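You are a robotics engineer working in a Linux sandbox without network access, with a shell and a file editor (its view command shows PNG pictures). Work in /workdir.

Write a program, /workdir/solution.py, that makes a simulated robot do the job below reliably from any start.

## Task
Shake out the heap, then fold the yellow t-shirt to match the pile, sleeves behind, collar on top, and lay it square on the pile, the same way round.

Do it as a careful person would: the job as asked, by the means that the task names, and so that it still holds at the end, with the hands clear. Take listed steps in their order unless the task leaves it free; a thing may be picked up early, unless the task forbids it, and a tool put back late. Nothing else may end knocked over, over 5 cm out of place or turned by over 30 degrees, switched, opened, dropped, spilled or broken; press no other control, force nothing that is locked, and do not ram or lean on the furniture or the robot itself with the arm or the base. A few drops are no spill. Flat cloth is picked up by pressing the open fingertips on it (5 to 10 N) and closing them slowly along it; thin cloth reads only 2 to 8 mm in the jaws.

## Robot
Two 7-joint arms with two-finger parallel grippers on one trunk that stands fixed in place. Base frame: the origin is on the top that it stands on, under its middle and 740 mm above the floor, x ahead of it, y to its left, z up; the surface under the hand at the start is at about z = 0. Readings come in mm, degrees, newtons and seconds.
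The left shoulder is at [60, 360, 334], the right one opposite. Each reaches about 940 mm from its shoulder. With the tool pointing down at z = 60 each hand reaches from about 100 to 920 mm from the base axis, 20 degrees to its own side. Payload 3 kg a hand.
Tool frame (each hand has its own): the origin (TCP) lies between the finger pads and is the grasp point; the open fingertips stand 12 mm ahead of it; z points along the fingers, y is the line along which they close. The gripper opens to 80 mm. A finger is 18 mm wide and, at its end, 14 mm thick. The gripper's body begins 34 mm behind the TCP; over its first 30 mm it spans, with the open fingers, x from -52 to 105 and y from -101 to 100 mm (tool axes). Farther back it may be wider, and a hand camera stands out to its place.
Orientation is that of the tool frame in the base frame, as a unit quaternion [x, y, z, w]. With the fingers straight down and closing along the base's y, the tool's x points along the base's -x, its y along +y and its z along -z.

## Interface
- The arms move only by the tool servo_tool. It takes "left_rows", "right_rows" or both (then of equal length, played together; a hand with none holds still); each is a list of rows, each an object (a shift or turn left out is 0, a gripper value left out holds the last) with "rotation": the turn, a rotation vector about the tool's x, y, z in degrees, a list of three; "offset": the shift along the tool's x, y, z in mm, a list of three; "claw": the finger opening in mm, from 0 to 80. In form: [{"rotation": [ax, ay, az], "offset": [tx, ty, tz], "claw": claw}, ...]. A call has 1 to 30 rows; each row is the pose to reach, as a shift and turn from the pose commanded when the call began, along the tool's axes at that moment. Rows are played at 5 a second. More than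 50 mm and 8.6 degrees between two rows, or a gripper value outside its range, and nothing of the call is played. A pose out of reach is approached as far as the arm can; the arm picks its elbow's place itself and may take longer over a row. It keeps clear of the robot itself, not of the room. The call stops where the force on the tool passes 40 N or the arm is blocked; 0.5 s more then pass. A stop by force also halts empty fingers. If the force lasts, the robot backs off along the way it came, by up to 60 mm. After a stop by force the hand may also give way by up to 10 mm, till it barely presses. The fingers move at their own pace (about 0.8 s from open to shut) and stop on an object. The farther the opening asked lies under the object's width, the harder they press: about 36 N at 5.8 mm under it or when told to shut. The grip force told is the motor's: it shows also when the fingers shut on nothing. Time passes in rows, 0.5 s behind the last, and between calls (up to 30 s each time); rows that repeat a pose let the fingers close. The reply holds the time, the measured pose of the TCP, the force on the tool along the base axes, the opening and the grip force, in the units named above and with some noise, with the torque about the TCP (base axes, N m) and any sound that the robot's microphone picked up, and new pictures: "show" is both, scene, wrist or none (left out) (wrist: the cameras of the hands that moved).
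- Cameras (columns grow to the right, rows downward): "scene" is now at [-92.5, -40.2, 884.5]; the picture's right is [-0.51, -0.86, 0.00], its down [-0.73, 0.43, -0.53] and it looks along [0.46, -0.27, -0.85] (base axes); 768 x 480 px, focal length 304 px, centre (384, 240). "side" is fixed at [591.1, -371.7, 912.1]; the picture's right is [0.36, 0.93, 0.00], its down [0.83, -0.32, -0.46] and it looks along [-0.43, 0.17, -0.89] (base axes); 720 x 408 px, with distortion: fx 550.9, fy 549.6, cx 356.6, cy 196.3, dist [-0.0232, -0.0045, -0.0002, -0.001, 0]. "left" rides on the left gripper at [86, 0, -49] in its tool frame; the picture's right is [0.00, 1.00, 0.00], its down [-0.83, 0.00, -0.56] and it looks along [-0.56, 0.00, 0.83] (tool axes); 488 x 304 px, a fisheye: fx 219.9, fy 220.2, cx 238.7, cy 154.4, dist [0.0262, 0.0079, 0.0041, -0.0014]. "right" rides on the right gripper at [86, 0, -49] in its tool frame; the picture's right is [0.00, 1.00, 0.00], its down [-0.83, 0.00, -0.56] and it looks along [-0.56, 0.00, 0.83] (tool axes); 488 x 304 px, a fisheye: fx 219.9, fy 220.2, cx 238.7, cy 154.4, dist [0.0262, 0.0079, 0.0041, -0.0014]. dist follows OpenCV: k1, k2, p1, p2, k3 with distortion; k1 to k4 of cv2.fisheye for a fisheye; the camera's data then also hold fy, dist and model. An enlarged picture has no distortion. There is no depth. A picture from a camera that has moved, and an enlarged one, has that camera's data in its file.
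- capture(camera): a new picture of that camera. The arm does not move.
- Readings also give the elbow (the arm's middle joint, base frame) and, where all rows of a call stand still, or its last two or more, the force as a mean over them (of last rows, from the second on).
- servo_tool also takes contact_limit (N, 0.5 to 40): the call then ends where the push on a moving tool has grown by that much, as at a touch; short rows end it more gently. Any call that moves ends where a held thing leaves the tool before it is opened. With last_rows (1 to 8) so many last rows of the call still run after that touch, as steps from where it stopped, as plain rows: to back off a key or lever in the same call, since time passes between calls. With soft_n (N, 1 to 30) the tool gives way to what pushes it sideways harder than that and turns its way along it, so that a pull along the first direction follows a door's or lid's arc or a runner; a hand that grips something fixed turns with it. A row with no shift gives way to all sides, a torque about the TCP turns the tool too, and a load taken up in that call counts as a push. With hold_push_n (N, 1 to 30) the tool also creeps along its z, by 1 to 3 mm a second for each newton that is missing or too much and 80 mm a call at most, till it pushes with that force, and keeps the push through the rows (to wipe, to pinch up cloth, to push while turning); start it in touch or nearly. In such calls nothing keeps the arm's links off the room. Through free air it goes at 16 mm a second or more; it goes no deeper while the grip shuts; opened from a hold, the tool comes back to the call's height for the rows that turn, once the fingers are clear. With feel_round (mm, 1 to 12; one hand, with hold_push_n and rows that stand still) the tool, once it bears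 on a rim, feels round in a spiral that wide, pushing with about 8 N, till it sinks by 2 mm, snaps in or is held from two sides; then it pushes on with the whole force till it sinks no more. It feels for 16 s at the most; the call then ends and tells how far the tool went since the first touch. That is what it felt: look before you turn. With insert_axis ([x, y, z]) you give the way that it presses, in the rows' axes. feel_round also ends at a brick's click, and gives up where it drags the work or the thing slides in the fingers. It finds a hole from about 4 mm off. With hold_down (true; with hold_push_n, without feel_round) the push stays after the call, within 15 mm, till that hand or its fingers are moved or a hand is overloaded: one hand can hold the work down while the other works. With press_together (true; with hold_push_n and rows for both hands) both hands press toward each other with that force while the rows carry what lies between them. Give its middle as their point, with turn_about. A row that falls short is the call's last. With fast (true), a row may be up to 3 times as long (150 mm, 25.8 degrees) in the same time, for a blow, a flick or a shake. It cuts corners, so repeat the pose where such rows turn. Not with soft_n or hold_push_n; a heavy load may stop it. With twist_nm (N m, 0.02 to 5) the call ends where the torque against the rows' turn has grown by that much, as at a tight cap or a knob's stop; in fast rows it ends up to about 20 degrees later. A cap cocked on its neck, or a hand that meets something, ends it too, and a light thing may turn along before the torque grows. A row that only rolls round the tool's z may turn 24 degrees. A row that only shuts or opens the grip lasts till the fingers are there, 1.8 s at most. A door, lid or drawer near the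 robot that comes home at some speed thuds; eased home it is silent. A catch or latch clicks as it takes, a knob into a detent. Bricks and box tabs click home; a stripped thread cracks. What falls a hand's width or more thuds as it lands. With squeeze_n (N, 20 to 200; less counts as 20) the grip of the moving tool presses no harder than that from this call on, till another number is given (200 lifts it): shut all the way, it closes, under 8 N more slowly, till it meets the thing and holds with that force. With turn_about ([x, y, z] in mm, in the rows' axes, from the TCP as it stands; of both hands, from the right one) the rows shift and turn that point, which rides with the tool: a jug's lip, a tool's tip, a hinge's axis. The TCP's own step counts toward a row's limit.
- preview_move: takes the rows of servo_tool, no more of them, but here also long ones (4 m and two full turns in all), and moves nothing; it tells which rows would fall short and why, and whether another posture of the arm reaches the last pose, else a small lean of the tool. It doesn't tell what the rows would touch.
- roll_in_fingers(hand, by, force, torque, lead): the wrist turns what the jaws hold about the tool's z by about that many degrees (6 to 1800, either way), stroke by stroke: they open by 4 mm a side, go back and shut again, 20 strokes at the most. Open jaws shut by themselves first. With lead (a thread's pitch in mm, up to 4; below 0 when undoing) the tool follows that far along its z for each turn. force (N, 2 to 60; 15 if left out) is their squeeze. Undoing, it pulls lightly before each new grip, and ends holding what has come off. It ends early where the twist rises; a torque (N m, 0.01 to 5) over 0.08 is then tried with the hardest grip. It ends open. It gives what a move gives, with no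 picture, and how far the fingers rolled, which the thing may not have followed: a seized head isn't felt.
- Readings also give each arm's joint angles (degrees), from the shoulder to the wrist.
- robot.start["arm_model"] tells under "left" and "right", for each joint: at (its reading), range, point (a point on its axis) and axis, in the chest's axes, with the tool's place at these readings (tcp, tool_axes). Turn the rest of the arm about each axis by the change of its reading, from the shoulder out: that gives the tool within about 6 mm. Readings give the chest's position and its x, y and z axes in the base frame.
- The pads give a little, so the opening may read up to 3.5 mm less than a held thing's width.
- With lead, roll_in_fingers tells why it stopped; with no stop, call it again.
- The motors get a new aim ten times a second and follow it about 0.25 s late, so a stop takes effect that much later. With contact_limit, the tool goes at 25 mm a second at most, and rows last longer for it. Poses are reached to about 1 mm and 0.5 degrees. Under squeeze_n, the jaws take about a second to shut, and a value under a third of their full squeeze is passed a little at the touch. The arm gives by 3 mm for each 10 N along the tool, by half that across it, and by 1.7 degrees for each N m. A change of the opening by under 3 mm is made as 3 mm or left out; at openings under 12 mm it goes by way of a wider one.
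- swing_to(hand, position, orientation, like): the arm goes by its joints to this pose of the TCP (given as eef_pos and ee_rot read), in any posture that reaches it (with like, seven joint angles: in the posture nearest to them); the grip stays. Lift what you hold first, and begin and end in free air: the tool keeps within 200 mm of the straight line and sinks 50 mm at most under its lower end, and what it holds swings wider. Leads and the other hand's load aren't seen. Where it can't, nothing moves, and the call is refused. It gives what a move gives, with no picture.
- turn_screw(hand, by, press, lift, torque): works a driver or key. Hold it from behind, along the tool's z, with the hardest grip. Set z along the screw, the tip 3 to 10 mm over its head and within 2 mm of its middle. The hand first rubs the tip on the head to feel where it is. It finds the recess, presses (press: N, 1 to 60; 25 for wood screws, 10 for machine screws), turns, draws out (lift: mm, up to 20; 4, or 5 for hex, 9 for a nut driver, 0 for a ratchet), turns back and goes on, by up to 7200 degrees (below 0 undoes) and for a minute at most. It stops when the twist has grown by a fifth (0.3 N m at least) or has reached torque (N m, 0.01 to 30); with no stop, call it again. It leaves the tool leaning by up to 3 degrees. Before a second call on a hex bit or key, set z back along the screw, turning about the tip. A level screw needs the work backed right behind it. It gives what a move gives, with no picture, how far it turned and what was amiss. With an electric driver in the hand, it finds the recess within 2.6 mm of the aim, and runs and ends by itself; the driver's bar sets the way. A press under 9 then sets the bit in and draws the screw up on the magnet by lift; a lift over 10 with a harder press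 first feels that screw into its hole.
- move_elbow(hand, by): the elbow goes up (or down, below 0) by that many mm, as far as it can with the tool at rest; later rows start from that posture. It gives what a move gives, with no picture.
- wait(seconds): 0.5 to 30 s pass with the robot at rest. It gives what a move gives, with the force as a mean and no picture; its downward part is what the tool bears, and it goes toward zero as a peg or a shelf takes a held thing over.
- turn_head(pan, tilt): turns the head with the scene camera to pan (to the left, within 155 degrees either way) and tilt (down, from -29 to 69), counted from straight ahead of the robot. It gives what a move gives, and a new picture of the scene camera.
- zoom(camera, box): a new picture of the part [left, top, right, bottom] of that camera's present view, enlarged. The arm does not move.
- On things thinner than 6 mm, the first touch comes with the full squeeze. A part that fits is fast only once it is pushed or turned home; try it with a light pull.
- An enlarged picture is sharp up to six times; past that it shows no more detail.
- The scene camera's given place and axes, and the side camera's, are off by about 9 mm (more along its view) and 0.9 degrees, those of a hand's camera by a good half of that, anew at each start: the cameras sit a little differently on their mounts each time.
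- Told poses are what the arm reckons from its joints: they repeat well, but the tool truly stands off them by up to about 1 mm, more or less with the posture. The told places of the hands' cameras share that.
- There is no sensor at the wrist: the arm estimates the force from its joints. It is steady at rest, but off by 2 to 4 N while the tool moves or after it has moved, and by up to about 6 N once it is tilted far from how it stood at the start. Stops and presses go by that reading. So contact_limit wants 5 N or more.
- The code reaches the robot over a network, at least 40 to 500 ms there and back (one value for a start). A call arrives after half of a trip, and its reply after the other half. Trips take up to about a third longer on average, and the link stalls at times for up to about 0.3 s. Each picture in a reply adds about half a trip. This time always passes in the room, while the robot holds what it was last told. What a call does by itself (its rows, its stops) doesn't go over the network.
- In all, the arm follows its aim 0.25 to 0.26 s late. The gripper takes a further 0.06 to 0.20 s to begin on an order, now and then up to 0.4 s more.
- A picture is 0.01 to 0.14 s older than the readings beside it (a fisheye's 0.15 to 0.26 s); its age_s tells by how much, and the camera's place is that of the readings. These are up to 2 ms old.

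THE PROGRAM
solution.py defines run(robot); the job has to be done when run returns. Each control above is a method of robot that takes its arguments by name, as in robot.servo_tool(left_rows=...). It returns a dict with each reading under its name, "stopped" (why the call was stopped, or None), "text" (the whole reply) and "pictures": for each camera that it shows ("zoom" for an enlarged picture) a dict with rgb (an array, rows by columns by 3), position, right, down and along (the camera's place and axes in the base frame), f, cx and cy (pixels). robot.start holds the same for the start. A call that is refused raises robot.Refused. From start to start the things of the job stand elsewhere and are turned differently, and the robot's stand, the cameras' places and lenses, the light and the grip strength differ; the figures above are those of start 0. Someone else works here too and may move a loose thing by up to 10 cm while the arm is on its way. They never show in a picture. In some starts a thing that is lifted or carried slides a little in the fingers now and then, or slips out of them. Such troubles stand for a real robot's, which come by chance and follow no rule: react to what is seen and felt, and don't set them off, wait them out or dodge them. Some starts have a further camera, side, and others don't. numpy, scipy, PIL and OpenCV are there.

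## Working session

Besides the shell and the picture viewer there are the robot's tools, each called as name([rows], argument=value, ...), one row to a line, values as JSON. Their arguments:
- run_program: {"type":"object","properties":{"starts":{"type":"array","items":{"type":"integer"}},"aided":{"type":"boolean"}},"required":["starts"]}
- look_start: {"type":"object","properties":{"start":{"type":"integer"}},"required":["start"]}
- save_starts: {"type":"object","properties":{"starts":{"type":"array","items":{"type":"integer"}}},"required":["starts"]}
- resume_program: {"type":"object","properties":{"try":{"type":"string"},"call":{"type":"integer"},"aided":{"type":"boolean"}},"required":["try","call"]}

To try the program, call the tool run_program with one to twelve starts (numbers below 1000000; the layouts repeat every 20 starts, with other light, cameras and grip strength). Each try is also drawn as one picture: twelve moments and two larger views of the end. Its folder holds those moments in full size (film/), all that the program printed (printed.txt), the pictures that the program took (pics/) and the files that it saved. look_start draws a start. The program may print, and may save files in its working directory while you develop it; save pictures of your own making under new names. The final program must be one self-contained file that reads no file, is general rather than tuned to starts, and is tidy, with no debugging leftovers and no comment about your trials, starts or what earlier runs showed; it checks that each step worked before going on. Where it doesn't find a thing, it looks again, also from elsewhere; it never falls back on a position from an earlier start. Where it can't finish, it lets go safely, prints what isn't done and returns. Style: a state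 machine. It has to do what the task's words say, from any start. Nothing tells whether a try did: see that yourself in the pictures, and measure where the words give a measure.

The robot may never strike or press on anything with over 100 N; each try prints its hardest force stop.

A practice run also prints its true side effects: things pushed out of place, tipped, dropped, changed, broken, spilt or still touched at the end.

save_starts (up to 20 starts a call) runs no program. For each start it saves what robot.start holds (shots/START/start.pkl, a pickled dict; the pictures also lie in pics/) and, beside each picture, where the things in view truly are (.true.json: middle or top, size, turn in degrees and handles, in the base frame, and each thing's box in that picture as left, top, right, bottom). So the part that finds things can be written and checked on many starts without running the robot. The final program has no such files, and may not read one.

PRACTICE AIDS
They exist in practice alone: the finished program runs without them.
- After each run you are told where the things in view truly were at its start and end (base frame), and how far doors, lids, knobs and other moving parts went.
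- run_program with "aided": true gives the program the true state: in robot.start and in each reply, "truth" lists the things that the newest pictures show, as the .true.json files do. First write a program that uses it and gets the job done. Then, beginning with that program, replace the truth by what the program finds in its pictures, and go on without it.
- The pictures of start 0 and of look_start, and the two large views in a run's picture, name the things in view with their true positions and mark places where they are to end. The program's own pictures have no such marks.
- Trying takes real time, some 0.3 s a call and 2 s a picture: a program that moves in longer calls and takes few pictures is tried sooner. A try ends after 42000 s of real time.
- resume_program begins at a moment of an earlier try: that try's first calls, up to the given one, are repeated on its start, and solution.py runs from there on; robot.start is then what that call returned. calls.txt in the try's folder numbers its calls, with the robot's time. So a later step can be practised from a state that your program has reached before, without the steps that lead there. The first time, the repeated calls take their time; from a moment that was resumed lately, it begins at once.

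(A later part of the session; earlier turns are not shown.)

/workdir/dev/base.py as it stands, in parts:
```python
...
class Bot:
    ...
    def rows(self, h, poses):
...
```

View /tmp/a.png

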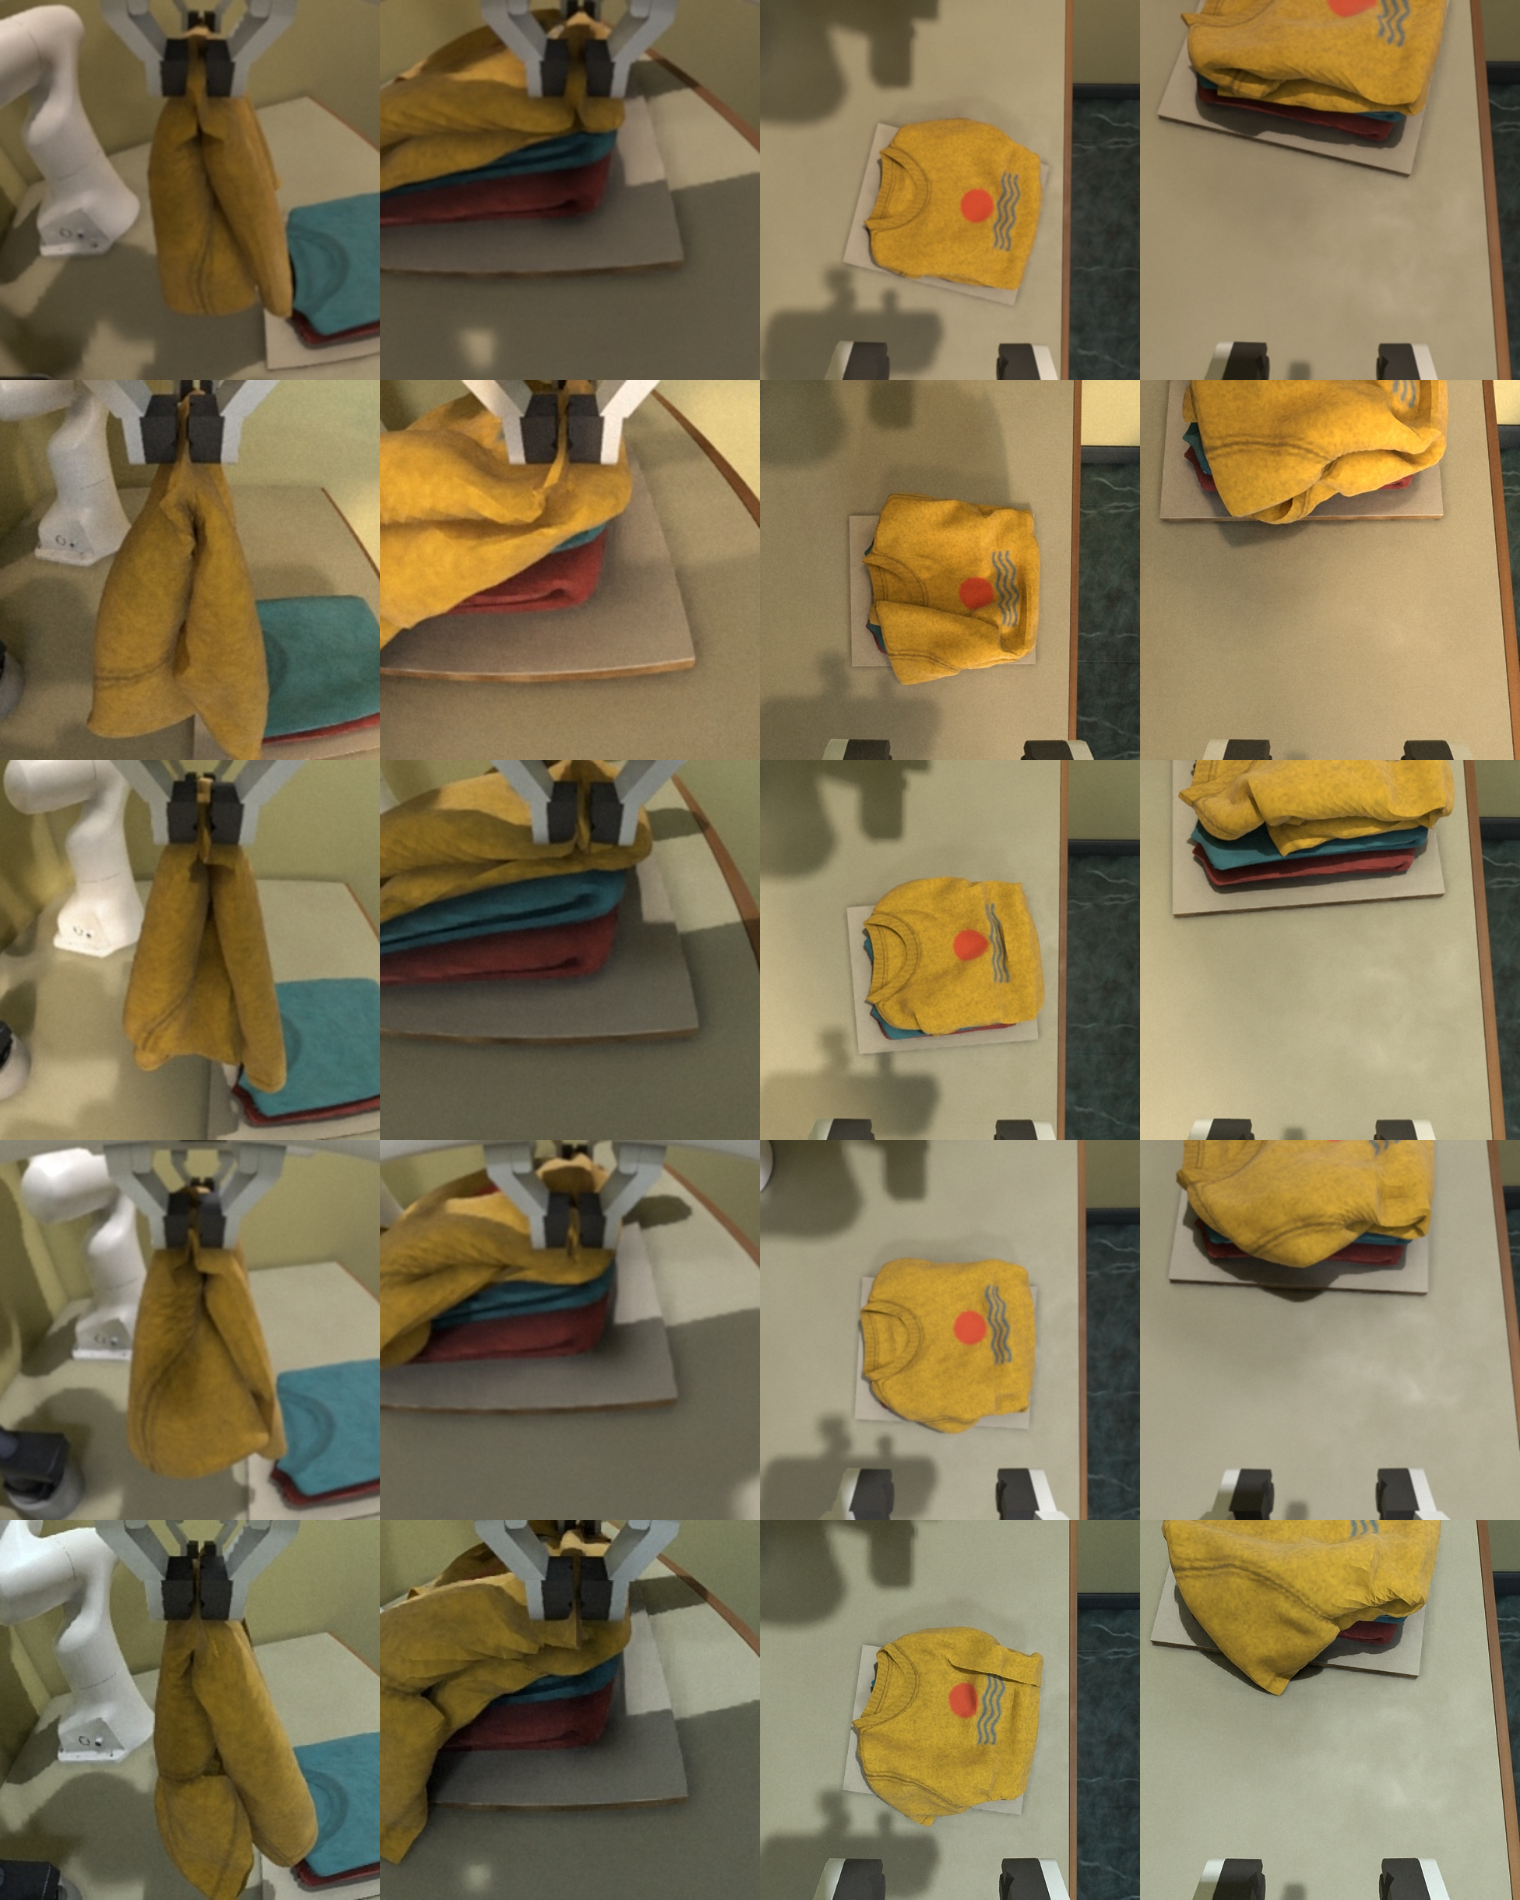

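```bash
cd /workdir; for s in 10 11 15 17 19 24 36; do echo "== $s"; awk '/^LAY_ON_PILE/{f=1} f&&/servo_tool/{print}' runs/017_start$s/log.txt | head -6 | cut -c13-215; done; sed -n 1,60p dev/pinches.py
```

```text
== 10
 r3712 s222 l[492,-236,21] w38.2 f[0,-1,2] q[49,60,5] el[263,120,422] r[363,-307,20] w37.8 f[-2,0,1] q[10,16,-2] el[224,-336,615] 
 r3962 s229 l[491,-238,18] w4.1 f[1,0,9] q[49,60,5] el[262,119,421] r[364,-307,17] w6.7 f[-1,-1,8] q[10,17,-2] el[230,-334,612] 
 r4051 s232 l[492,-235,244] w4.0 f[-1,0,0] q[41,47,12] el[264,158,491] r[364,-307,247] w6.5 f[-2,0,0] q[-2,-31,12] el[-33,-339,646] 
 r4192 s236 l[300,201,301] w4.0 f[-1,1,0] q[31,-35,1] el[-39,417,640] r[273,58,299] w6.3 f[-1,1,-1] q[34,-16,23] el[32,-340,659] 
 r4329 s241 l[542,154,71] w4.0 f[0,-1,3] q[23,27,-1] el[262,276,577] r[514,10,73] w6.3 f[-1,2,4] q[20,32,16] el[274,-258,558] 
 r4618 s248 l[542,154,175] w35.8 f[0,-1,2] q[22,15,-1] el[211,299,617] r[514,10,176] w36.4 f[0,1,-2] q[18,20,18] el[227,-278,603] 
== 11
 r3707 s226 l[495,-247,21] w38.1 f[-2,-1,1] q[49,62,5] el[264,116,410] r[374,-315,21] w37.5 f[0,-1,1] q[6,16,3] el[225,-338,615] 
 r3834 s229 l[495,-249,18] w5.3 f[-2,-1,10] q[49,62,5] el[263,115,408] r[375,-314,17] w3.7 f[0,-2,10] q[7,17,2] el[231,-337,611] 
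 r3951 s232 l[496,-247,244] w5.0 f[-1,0,0] q[43,50,11] el[262,148,478] r[374,-315,246] w3.7 f[0,-1,-2] q[8,-30,0] el[-25,-373,649] 
 r4098 s237 l[294,125,302] w4.7 f[-2,-1,0] q[40,-35,5] el[-33,428,640] r[297,-14,302] w3.7 f[1,-2,0] q[45,-24,7] el[13,-392,656] 
 r4288 s241 l[519,136,73] w4.7 f[-2,1,7] q[-6,29,29] el[277,342,577] r[524,-4,73] w3.7 f[-1,0,1] q[32,33,2] el[262,-230,556] 
 r4424 s245 l[518,135,177] w35.6 f[-2,0,0] q[-10,15,34] el[215,340,621] r[524,-4,176] w35.6 f[-1,-1,-1] q[31,21,2] el[222,-257,598] 
== 15
 r5033 s307 l[495,-253,21] w38.2 f[2,-2,1] q[45,64,11] el[274,123,403] r[370,-320,22] w37.8 f[1,0,2] q[6,16,0] el[223,-344,616] 
 r5073 s310 l[496,-254,17] w5.5 f[4,-1,8] q[45,64,11] el[275,123,399] r[370,-320,16] w5.1 f[0,1,9] q[6,18,0] el[233,-344,611] 
 r5118 s312 l[494,-252,245] w5.5 f[2,0,-1] q[40,52,18] el[271,150,468] r[370,-320,248] w5.1 f[1,0,-2] q[-1,-31,8] el[-31,-347,647] 
 r5195 s317 l[297,148,301] w5.5 f[2,-3,0] q[31,-36,10] el[-50,409,638] r[318,6,302] w4.7 f[1,1,-1] q[35,-18,14] el[30,-357,659] 
 r5314 s321 l[521,181,72] w5.5 f[0,0,6] q[-1,24,20] el[262,337,589] r[542,40,71] w4.7 f[1,1,2] q[26,39,11] el[288,-229,528] 
 r5691 s329 l[520,181,174] w36.3 f[1,0,0] q[-3,11,22] el[198,337,629] r[541,40,175] w36.7 f[1,1,-1] q[25,29,12] el[255,-249,571] 
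== 17
 r5047 s330 l[493,-254,21] w38.3 f[-1,0,2] q[45,63,11] el[273,123,404] r[359,-330,22] w38.4 f[1,0,1] q[1,15,6] el[222,-349,617] 
 r5101 s333 l[492,-256,17] w3.3 f[-1,1,11] q[45,64,11] el[273,122,401] r[360,-329,15] w3.6 f[3,-3,22] q[1,17,6] el[233,-349,611] 
 r5152 s336 l[493,-253,243] w3.2 f[-1,0,1] q[40,55,19] el[277,146,452] r[360,-330,247] w3.6 f[0,0,0] q[12,-31,-6] el[-27,-387,648] 
 r5229 s341 l[254,138,298] w3.1 f[-2,-1,0] q[27,-37,20] el[-69,393,632] r[250,-17,300] w3.5 f[1,-2,-2] q[53,-30,1] el[5,-430,648] 
 r5480 s347 l[498,137,70] w3.0 f[-1,0,3] q[4,25,21] el[260,318,589] r[499,-15,71] w3.5 f[1,-1,0] q[36,29,-1] el[244,-228,570] 
 r5783 s354 l[498,137,175] w36.0 f[-1,0,-1] q[1,11,24] el[194,324,630] r[499,-16,175] w36.5 f[1,0,-2] q[36,17,-2] el[201,-261,611] 
== 19
 r5279 s393 l[499,-244,22] w37.4 f[0,-2,2] q[49,62,5] el[264,117,412] r[370,-322,21] w38.1 f[-2,-3,0] q[4,16,0] el[226,-348,615] 
 r5377 s395 l[499,-246,17] w6.1 f[2,0,10] q[48,62,5] el[265,117,409] r[372,-322,16] w2.7 f[0,-2,9] q[5,18,-1] el[234,-347,610] 
 r5523 s398 l[500,-244,244] w5.8 f[-2,-1,1] q[43,50,11] el[265,148,475] r[370,-322,245] w2.6 f[-1,-1,-1] q[-6,-31,13] el[-30,-332,647] 
 r5689 s404 l[278,170,306] w5.1 f[-1,-2,1] q[34,-36,5] el[-41,420,639] r[266,18,305] w2.6 f[1,0,-2] q[31,-24,23] el[-9,-364,653] 
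 r5813 s408 l[523,149,76] w5.1 f[-1,-1,1] q[22,25,1] el[251,281,587] r[511,-1,76] w2.6 f[0,-2,1] q[17,32,18] el[275,-266,561] 
 r5903 s412 l[523,150,180] w36.2 f[1,-1,0] q[21,12,1] el[198,304,625] r[511,-2,180] w35.5 f[-2,0,-2] q[15,20,20] el[226,-285,605] 
== 24
 r3743 s218 l[499,-248,22] w38.1 f[0,1,0] q[48,63,7] el[268,119,406] r[371,-318,22] w37.8 f[0,2,4] q[5,16,3] el[224,-342,616] 
 r3860 s221 l[499,-250,17] w4.3 f[1,0,9] q[48,63,6] el[267,117,403] r[372,-318,17] w3.5 f[0,4,12] q[5,17,3] el[231,-341,612] 
 r3961 s224 l[499,-246,244] w4.3 f[0,-2,-2] q[42,51,13] el[267,149,473] r[370,-319,248] w3.5 f[0,2,-1] q[6,-31,2] el[-30,-367,648] 
 r4120 s229 l[267,158,307] w3.8 f[0,0,-1] q[36,-36,7] el[-40,422,639] r[295,16,304] w3.2 f[0,1,1] q[48,-19,3] el[40,-375,660] 
 r4191 s231 l[268,158,306] w3.8 f[0,-1,-1] q[80,-42,-33] el[75,525,615] r[295,16,304] w3.2 f[-1,1,2] q[48,-19,3] el[40,-375,660] stopped in row 1 (left hand): the arm was blocked; the commanded pose is n
 r4233 s232 l[268,158,306] w44.8 f[0,-1,-1] q[79,-42,-33] el[75,525,616] r[295,16,304] w3.2 f[0,1,2] q[48,-19,3] el[40,-375,660] 
== 36
 r3805 s256 l[508,-262,20] w38.2 f[-2,-1,2] q[45,68,11] el[276,118,377] r[376,-329,21] w38.3 f[-2,0,0] q[4,16,4] el[226,-343,615] 
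 r3932 s259 l[508,-264,16] w3.8 f[-1,0,10] q[46,69,11] el[275,117,373] r[377,-328,17] w4.3 f[-1,0,8] q[3,17,5] el[232,-343,611] 
 r4028 s262 l[507,-261,243] w3.6 f[1,2,1] q[41,55,17] el[273,142,452] r[377,-330,247] w4.3 f[0,-1,0] q[12,-31,-7] el[-29,-389,647] 
 r4197 s267 l[199,186,305] w3.4 f[-1,0,3] q[31,-37,18] el[-63,403,634] r[252,50,302] w4.0 f[-2,0,-3] q[69,-19,-15] el[71,-391,659] 
 r4299 s271 l[264,211,252] w3.4 f[0,1,0] q[73,-38,-40] el[68,515,621] r[315,73,253] w4.0 f[-1,1,-3] q[66,1,-18] el[117,-292,649] stopped in row 7 (left hand): the arm was blocked (forearm on something ou
 r4357 s273 l[264,210,252] w44.6 f[-1,1,0] q[73,-38,-40] el[68,515,621] r[315,73,253] w4.0 f[0,0,-2] q[66,1,-18] el[116,-292,649] 
import re,sys,glob
for d in sorted(glob.glob(f"runs/{sys.argv[1]}_start*")):
    L=open(d+"/log.txt").read().splitlines()
    state=None;hold=None;prev=None
    for i,l in enumerate(L):
        if l.isupper() and ' ' not in l: state=l
        if l.startswith("   ->"): hold=l[6:].split(" [")[0]
        m=re.match(r"\s+servo_tool r(\d+) s(\d+) l\[(.*?)\] w([\d.]+) .*? r\[(.*?)\] w([\d.]+)",l)
        if m:
            cur=(int(m[1]),int(m[2]),eval(m[3]),float(m[4]),eval(m[5]),float(m[6]))
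            if prev and 24<prev[5]<28 and cur[5]<20 and prev[4][2]<30:
                two=prev[2][2]<30
                print(d[9:],hold.ljust(9),"t%d dt%d real%d"%(cur[1],cur[1]-prev[1],cur[0]-prev[0]),("L%s w%.1f"%(cur[2],cur[3]) if two else "").ljust(28),"R%s w%.1f"%(cur[4],cur[5]), "FAIL" if (two and cur[3]<0.8) or cur[5]<0.8 else "")
            prev=cur
```

```bash
cd /workdir; SC=0.41 N=9 FIRST=1 python3 dev/sheet.py /tmp/b.png 017 12 13 18 21 22 36
```

```text
(no output)
```

View /tmp/b.png

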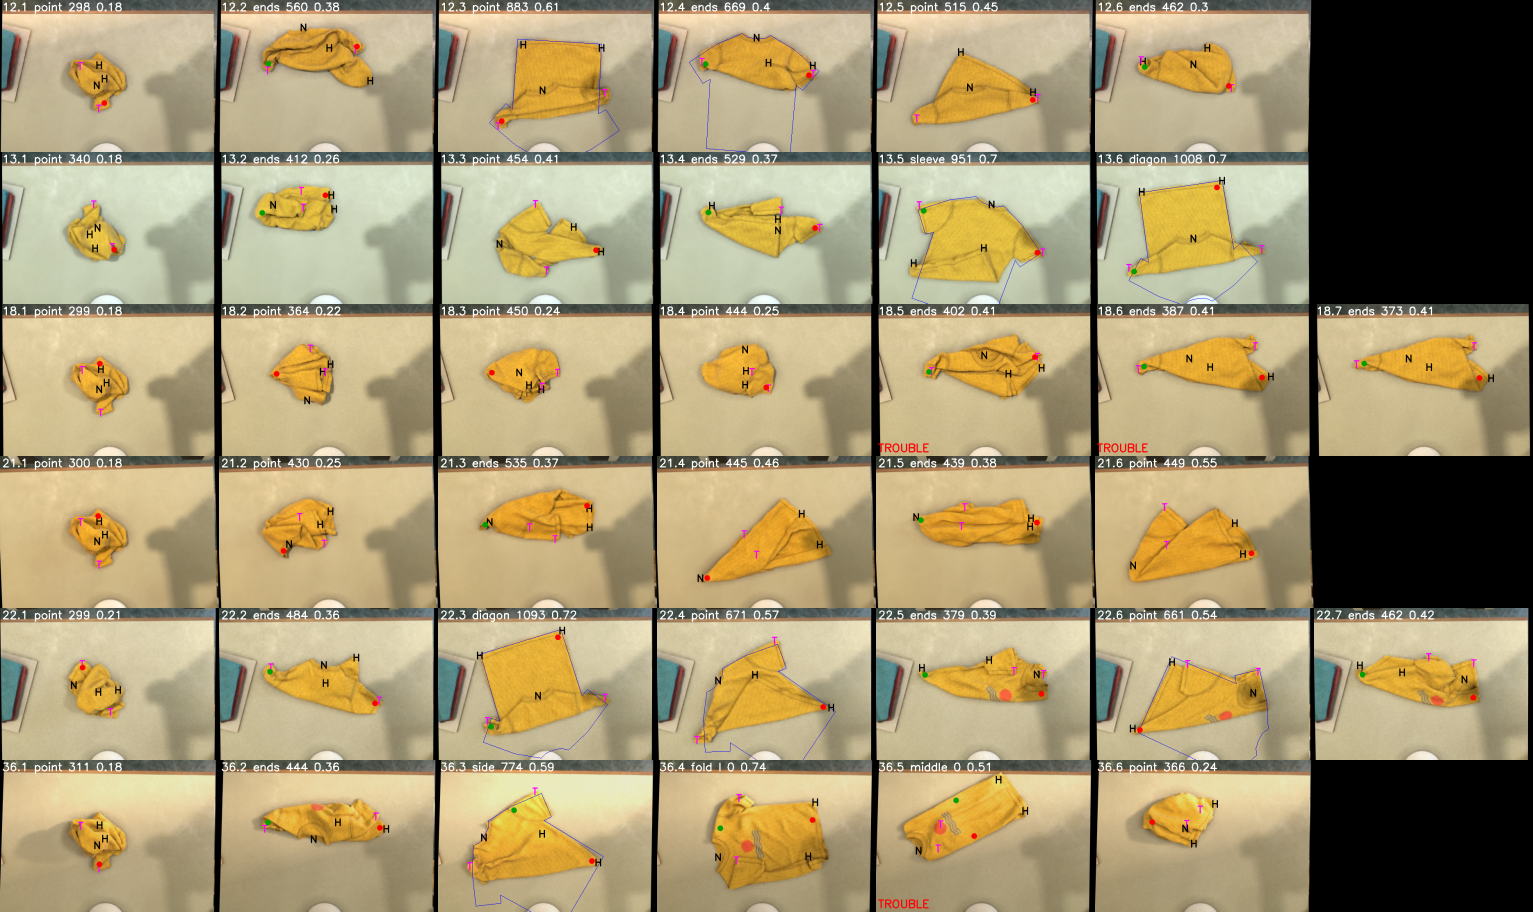

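```bash
cd /workdir; python3 - <<'E'
import glob,re,numpy as np
out=[]
for f in glob.glob('runs/016_start*/log.txt'):
    for blk in open(f).read().split('TRIAL ')[1:]:
        L=blk.splitlines(); rows=[]
        for l in L[1:]:
            m=re.match(r"\s+(\d+) l(\[.*?\]) q(\[.*?\]) el(\[.*?\]) r(\[.*?\]) q(\[.*?\]) el(\[.*?\])",l)
            if m: rows.append([eval(x) for x in m.groups()])
        if len(rows)<12: continue
        first=next((i for i in range(7,len(rows)) if abs(rows[i][2][2]-rows[i-1][2][2])>18),None)
        if first: out.append((L[0],"jump",first,rows[first-1][1],rows[first-1][2],rows[first][2],rows[first][3]))
        else: out.append((L[0],"none q4max",max(r[2][3] for r in rows[7:]),"q6min",min(r[2][5] for r in rows[7:]),rows[-1][2]))
for o in sorted(out,key=lambda o:o[0]): print(*o)
E
```

```text
(366, 169, 20) {'l': 0, 'r': -12, 'cap': 15} 25 none q4max 164 q6min 14 [13, 7, 2, 158, -2, 14, -54]
(366, 169, 20) {'l': 0, 'r': -12, 'cap': 15} 25 none q4max 165 q6min 15 [12, 7, 2, 158, -1, 15, -55]
(366, 169, 20) {'l': 0, 'r': -12, 'cap': 25} 25 jump 15 [423, 260, 136] [16, -6, -1, 161, 0, 25, -54] [106, -16, -99, 157, -40, 26, -27] [166, 436, 634]
(366, 169, 20) {'l': 0, 'r': -12, 'cap': 25} 45 jump 15 [422, 258, 137] [10, -6, 6, 161, 0, 25, -55] [106, -15, -100, 157, -37, 24, -29] [165, 427, 636]
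(366, 169, 20) {'l': 0, 'r': -12, 'cap': 35} 25 jump 15 [423, 260, 137] [11, -6, 5, 160, 0, 25, -54] [106, -16, -100, 157, -38, 25, -28] [165, 431, 635]
(366, 169, 20) {'l': 3, 'r': -16, 'cap': 25} 25 jump 15 [424, 259, 137] [8, -6, 8, 161, 8, 23, -61] [104, -19, -100, 157, -44, 24, -26] [167, 455, 628]
(366, 169, 20) {'l': 3, 'r': -16, 'cap': 35} 25 jump 15 [424, 259, 136] [13, -6, 3, 161, 8, 23, -61] [103, -17, -99, 158, -40, 23, -29] [164, 443, 632]
(366, 169, 20) {'l': 3, 'r': -16, 'cap': 35} 25 jump 15 [424, 259, 136] [9, -6, 7, 162, 8, 22, -62] [104, -19, -99, 157, -43, 24, -26] [166, 454, 628]
(366, 169, 20) {'l': 6, 'r': -6, 'cap': 25} 45 jump 14 [408, 254, 163] [20, -14, -4, 164, 9, 26, -62] [42, -7, -28, 163, 6, 20, -61] [111, 366, 657]
(366, 169, 20) {'l': 6, 'r': -6, 'cap': 35} 25 jump 14 [411, 255, 163] [18, -13, -2, 164, 10, 25, -63] [39, -7, -24, 163, 8, 20, -63] [111, 362, 657]
(366, 169, 20) {'l': 6, 'r': -6, 'cap': 35} 25 jump 14 [410, 255, 163] [19, -13, -2, 164, 10, 26, -62] [41, -7, -27, 163, 6, 20, -61] [112, 365, 656]
(366, 169, 20) {'l': 9, 'r': -9, 'cap': 35} 25 jump 14 [411, 254, 163] [15, -14, 2, 165, 18, 24, -69] [40, -7, -26, 163, 16, 18, -70] [110, 365, 657]
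(366, 169, 20) {'l': 9, 'r': -9, 'cap': 35} 25 jump 14 [410, 254, 163] [16, -14, 1, 165, 19, 24, -70] [36, -7, -22, 163, 15, 18, -69] [109, 361, 657]
(366, 38, -14) {'l': 0, 'r': -12, 'cap': 35} 25 none q4max 159 q6min 25 [11, 21, 21, 136, -18, 25, -57]
(366, 38, -14) {'l': 3, 'r': -16, 'cap': 25} 25 none q4max 160 q6min 24 [6, 22, 26, 137, -16, 24, -60]
(366, 38, -14) {'l': 3, 'r': -16, 'cap': 25} 45 none q4max 160 q6min 23 [6, 22, 25, 137, -15, 23, -60]
(366, 38, -14) {'l': 3, 'r': -16, 'cap': 35} 25 none q4max 159 q6min 23 [5, 22, 26, 137, -17, 23, -59]
(366, 38, -14) {'l': 6, 'r': -6, 'cap': 15} 25 none q4max 160 q6min 21 [14, 20, 18, 138, -1, 21, -72]
(366, 38, -14) {'l': 6, 'r': -6, 'cap': 25} 25 none q4max 160 q6min 21 [13, 20, 19, 138, -2, 21, -72]
(366, 38, -14) {'l': 6, 'r': -6, 'cap': 25} 25 none q4max 160 q6min 20 [13, 20, 19, 138, -2, 20, -72]
(366, 38, -14) {'l': 9, 'r': -9, 'cap': 15} 25 none q4max 160 q6min 20 [12, 20, 20, 138, 6, 20, -78]
(366, 38, -14) {'l': 9, 'r': -9, 'cap': 15} 45 none q4max 160 q6min 20 [11, 20, 21, 138, 4, 20, -77]
(366, 38, -14) {'l': 9, 'r': -9, 'cap': 25} 25 none q4max 160 q6min 20 [10, 21, 22, 138, 3, 20, -77]
(368, 160, -10) {'l': 3, 'r': -16, 'cap': 25} 25 none q4max 163 q6min 18 [6, 13, 13, 149, 0, 18, -82]
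(368, 160, -10) {'l': 9, 'r': -9, 'cap': 25} 25 none q4max 162 q6min 18 [9, 13, 11, 148, 22, 18, -101]
(368, 160, -10) {'l': 9, 'r': -9, 'cap': 35} 25 none q4max 162 q6min 19 [8, 13, 11, 148, 21, 19, -100]
(368, 160, -10) {'l': 9, 'r': -9, 'cap': 35} 45 none q4max 162 q6min 18 [8, 13, 12, 148, 20, 18, -99]
(368, 160, -10) {'l': 9, 'r': -9, 'cap': 35} 45 none q4max 162 q6min 18 [7, 13, 13, 148, 19, 18, -98]
(370, 58, -30) {'l': 0, 'r': -12, 'cap': 15} 25 none q4max 159 q6min 26 [15, 22, 18, 133, -15, 26, -75]
(370, 58, -30) {'l': 0, 'r': -12, 'cap': 25} 45 none q4max 161 q6min 26 [14, 23, 19, 133, -16, 26, -74]
(370, 58, -30) {'l': 3, 'r': -16, 'cap': 15} 25 none q4max 159 q6min 26 [14, 22, 19, 133, -10, 26, -80]
(370, 58, -30) {'l': 6, 'r': -6, 'cap': 15} 45 none q4max 160 q6min 25 [16, 22, 17, 134, 0, 25, -88]
(370, 58, -30) {'l': 6, 'r': -6, 'cap': 15} 45 none q4max 160 q6min 25 [16, 22, 17, 134, 0, 25, -88]
(370, 58, -30) {'l': 6, 'r': -6, 'cap': 35} 25 none q4max 159 q6min 25 [17, 22, 16, 134, 0, 25, -88]
(370, 58, -30) {'l': 6, 'r': -6, 'cap': 35} 45 none q4max 160 q6min 25 [16, 22, 16, 134, 0, 25, -88]
(370, 58, -30) {'l': 6, 'r': -6, 'cap': 35} 45 none q4max 160 q6min 24 [16, 22, 16, 134, -1, 24, -88]
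(370, 58, -30) {'l': 9, 'r': -9, 'cap': 15} 45 none q4max 160 q6min 25 [13, 22, 19, 134, 4, 25, -92]
(370, 58, -30) {'l': 9, 'r': -9, 'cap': 25} 45 none q4max 160 q6min 25 [13, 22, 19, 134, 4, 25, -93]
(373, 139, 22) {'l': 0, 'r': -12, 'cap': 15} 25 none q4max 164 q6min 15 [15, 8, 3, 156, -2, 15, -48]
(373, 139, 22) {'l': 0, 'r': -12, 'cap': 15} 25 none q4max 163 q6min 15 [14, 8, 3, 156, -1, 15, -48]
(373, 139, 22) {'l': 3, 'r': -16, 'cap': 15} 45 none q4max 164 q6min 13 [12, 8, 7, 157, 7, 13, -56]
(373, 139, 22) {'l': 3, 'r': -16, 'cap': 25} 45 none q4max 164 q6min 12 [7, 8, 11, 157, 5, 12, -55]
(373, 139, 22) {'l': 6, 'r': -6, 'cap': 15} 25 jump 15 [428, 230, 136] [26, -4, -6, 160, 11, 20, -59] [110, -20, -104, 157, -43, 20, -22] [178, 448, 626]
(373, 139, 22) {'l': 6, 'r': -6, 'cap': 15} 25 jump 15 [427, 231, 137] [28, -5, -9, 161, 11, 20, -59] [110, -20, -104, 157, -42, 21, -22] [179, 450, 625]
(373, 139, 22) {'l': 6, 'r': -6, 'cap': 35} 25 jump 14 [414, 226, 162] [16, -11, 5, 162, 13, 25, -59] [37, -5, -18, 161, 9, 20, -58] [117, 349, 655]
(373, 139, 22) {'l': 9, 'r': -9, 'cap': 35} 45 jump 14 [413, 225, 162] [12, -12, 10, 163, 22, 23, -66] [30, -5, -10, 162, 18, 18, -65] [114, 345, 656]
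(385, 170, 5) {'l': 0, 'r': -12, 'cap': 25} 45 none q4max 163 q6min 18 [12, 12, 3, 150, -2, 18, -68]
(385, 170, 5) {'l': 3, 'r': -16, 'cap': 35} 25 none q4max 163 q6min 16 [5, 12, 10, 151, 3, 16, -74]
(385, 170, 5) {'l': 6, 'r': -6, 'cap': 25} 45 jump 14 [448, 241, 163] [12, -6, 5, 156, 12, 29, -79] [104, -14, -94, 153, -21, 25, -57] [161, 422, 638]
(385, 170, 5) {'l': 6, 'r': -6, 'cap': 35} 25 none q4max 163 q6min 16 [6, 12, 10, 151, 13, 16, -82]
(385, 170, 5) {'l': 9, 'r': -9, 'cap': 25} 25 none q4max 162 q6min 16 [7, 12, 10, 151, 24, 16, -92]
(385, 170, 5) {'l': 9, 'r': -9, 'cap': 25} 25 none q4max 162 q6min 16 [10, 12, 7, 151, 26, 16, -93]
```

```bash
cd /workdir; cat > dev/strips.py <<'E'
import sys,re,glob,json,numpy as np
for d in sorted(glob.glob(f"runs/{sys.argv[1]}_start*")):
    L=open(d+"/log.txt").read().splitlines()
    for i,l in enumerate(L):
        m=re.match(r"   strip (\d+) x (\d+) heading (\S+) .*? \[(\d+), (-?\d+)\] (.*)",l)
        if m:
            look=[x for x in L[:i] if x.startswith("look ")][-1]
            t=eval(look.split(" ",2)[2])[0]; h=np.radians(float(m[3])); c=np.array([int(m[4]),int(m[5])])
            loc=lambda p:(int((np.array(p[:2])-c)@[np.cos(h),np.sin(h)]),int((np.array(p[:2])-c)@[-np.sin(h),np.cos(h)]),p[2])
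            print(d[9:],m[1],m[2],"hem",[loc(p) for p in t[0][:2]],"tips",[loc(p) for p in t[0][2:]],"neck",loc(t[1]),"top",t[3])
E
python3 dev/strips.py 017; python3 - <<'E'
import cv2,glob,numpy as np
ims=[]
for s,k in ((10,5),(11,5),(15,8),(17,8),(24,5),(36,5)):
    a=cv2.imread(f'runs/017_start{s}/top_{k:02d}.png')[20:300,20:400]; b=cv2.imread(f'runs/017_start{s}/top_{k-1:02d}.png')[40:360,60:440]
    ims.append(np.vstack([b,a]))
cv2.imwrite('/tmp/a.png',cv2.resize(np.vstack([np.hstack(ims[:3]),np.hstack(ims[3:])]),None,fx=1.45,fy=1.45,interpolation=cv2.INTER_CUBIC))
E
```

```text
start10 442 183 hem [(198, -27, 2), (210, 31, 2)] tips [(-116, -55, 10), (-91, 48, 1)] neck (-211, 2, 3) top 33.0
start11 445 178 hem [(203, -31, 2), (207, 33, 1)] tips [(-126, -54, 6), (-117, 66, 1)] neck (-210, -17, 2) top 22.0
start15 441 178 hem [(202, -58, 2), (218, 29, 4)] tips [(-102, -54, 18), (-64, 8, 1)] neck (-209, 3, 2) top 32.0
start17 442 191 hem [(186, -2, 7), (201, 53, 8)] tips [(-121, -47, 17), (-85, 37, 1)] neck (-214, 13, 2) top 30.0
start19 438 203 hem [(193, -52, 2), (215, 46, 2)] tips [(-120, -46, 15), (-71, -8, 1)] neck (-207, 2, 2) top 42.0
start24 438 199 hem [(188, -79, 2), (207, 56, 2)] tips [(-128, -38, 7), (-89, 76, 1)] neck (-205, 3, 2) top 38.0
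start36 446 187 hem [(209, -73, 2), (171, 71, 2)] tips [(-134, -59, 11), (-86, 16, 1)] neck (-205, -33, 7) top 27.0
```

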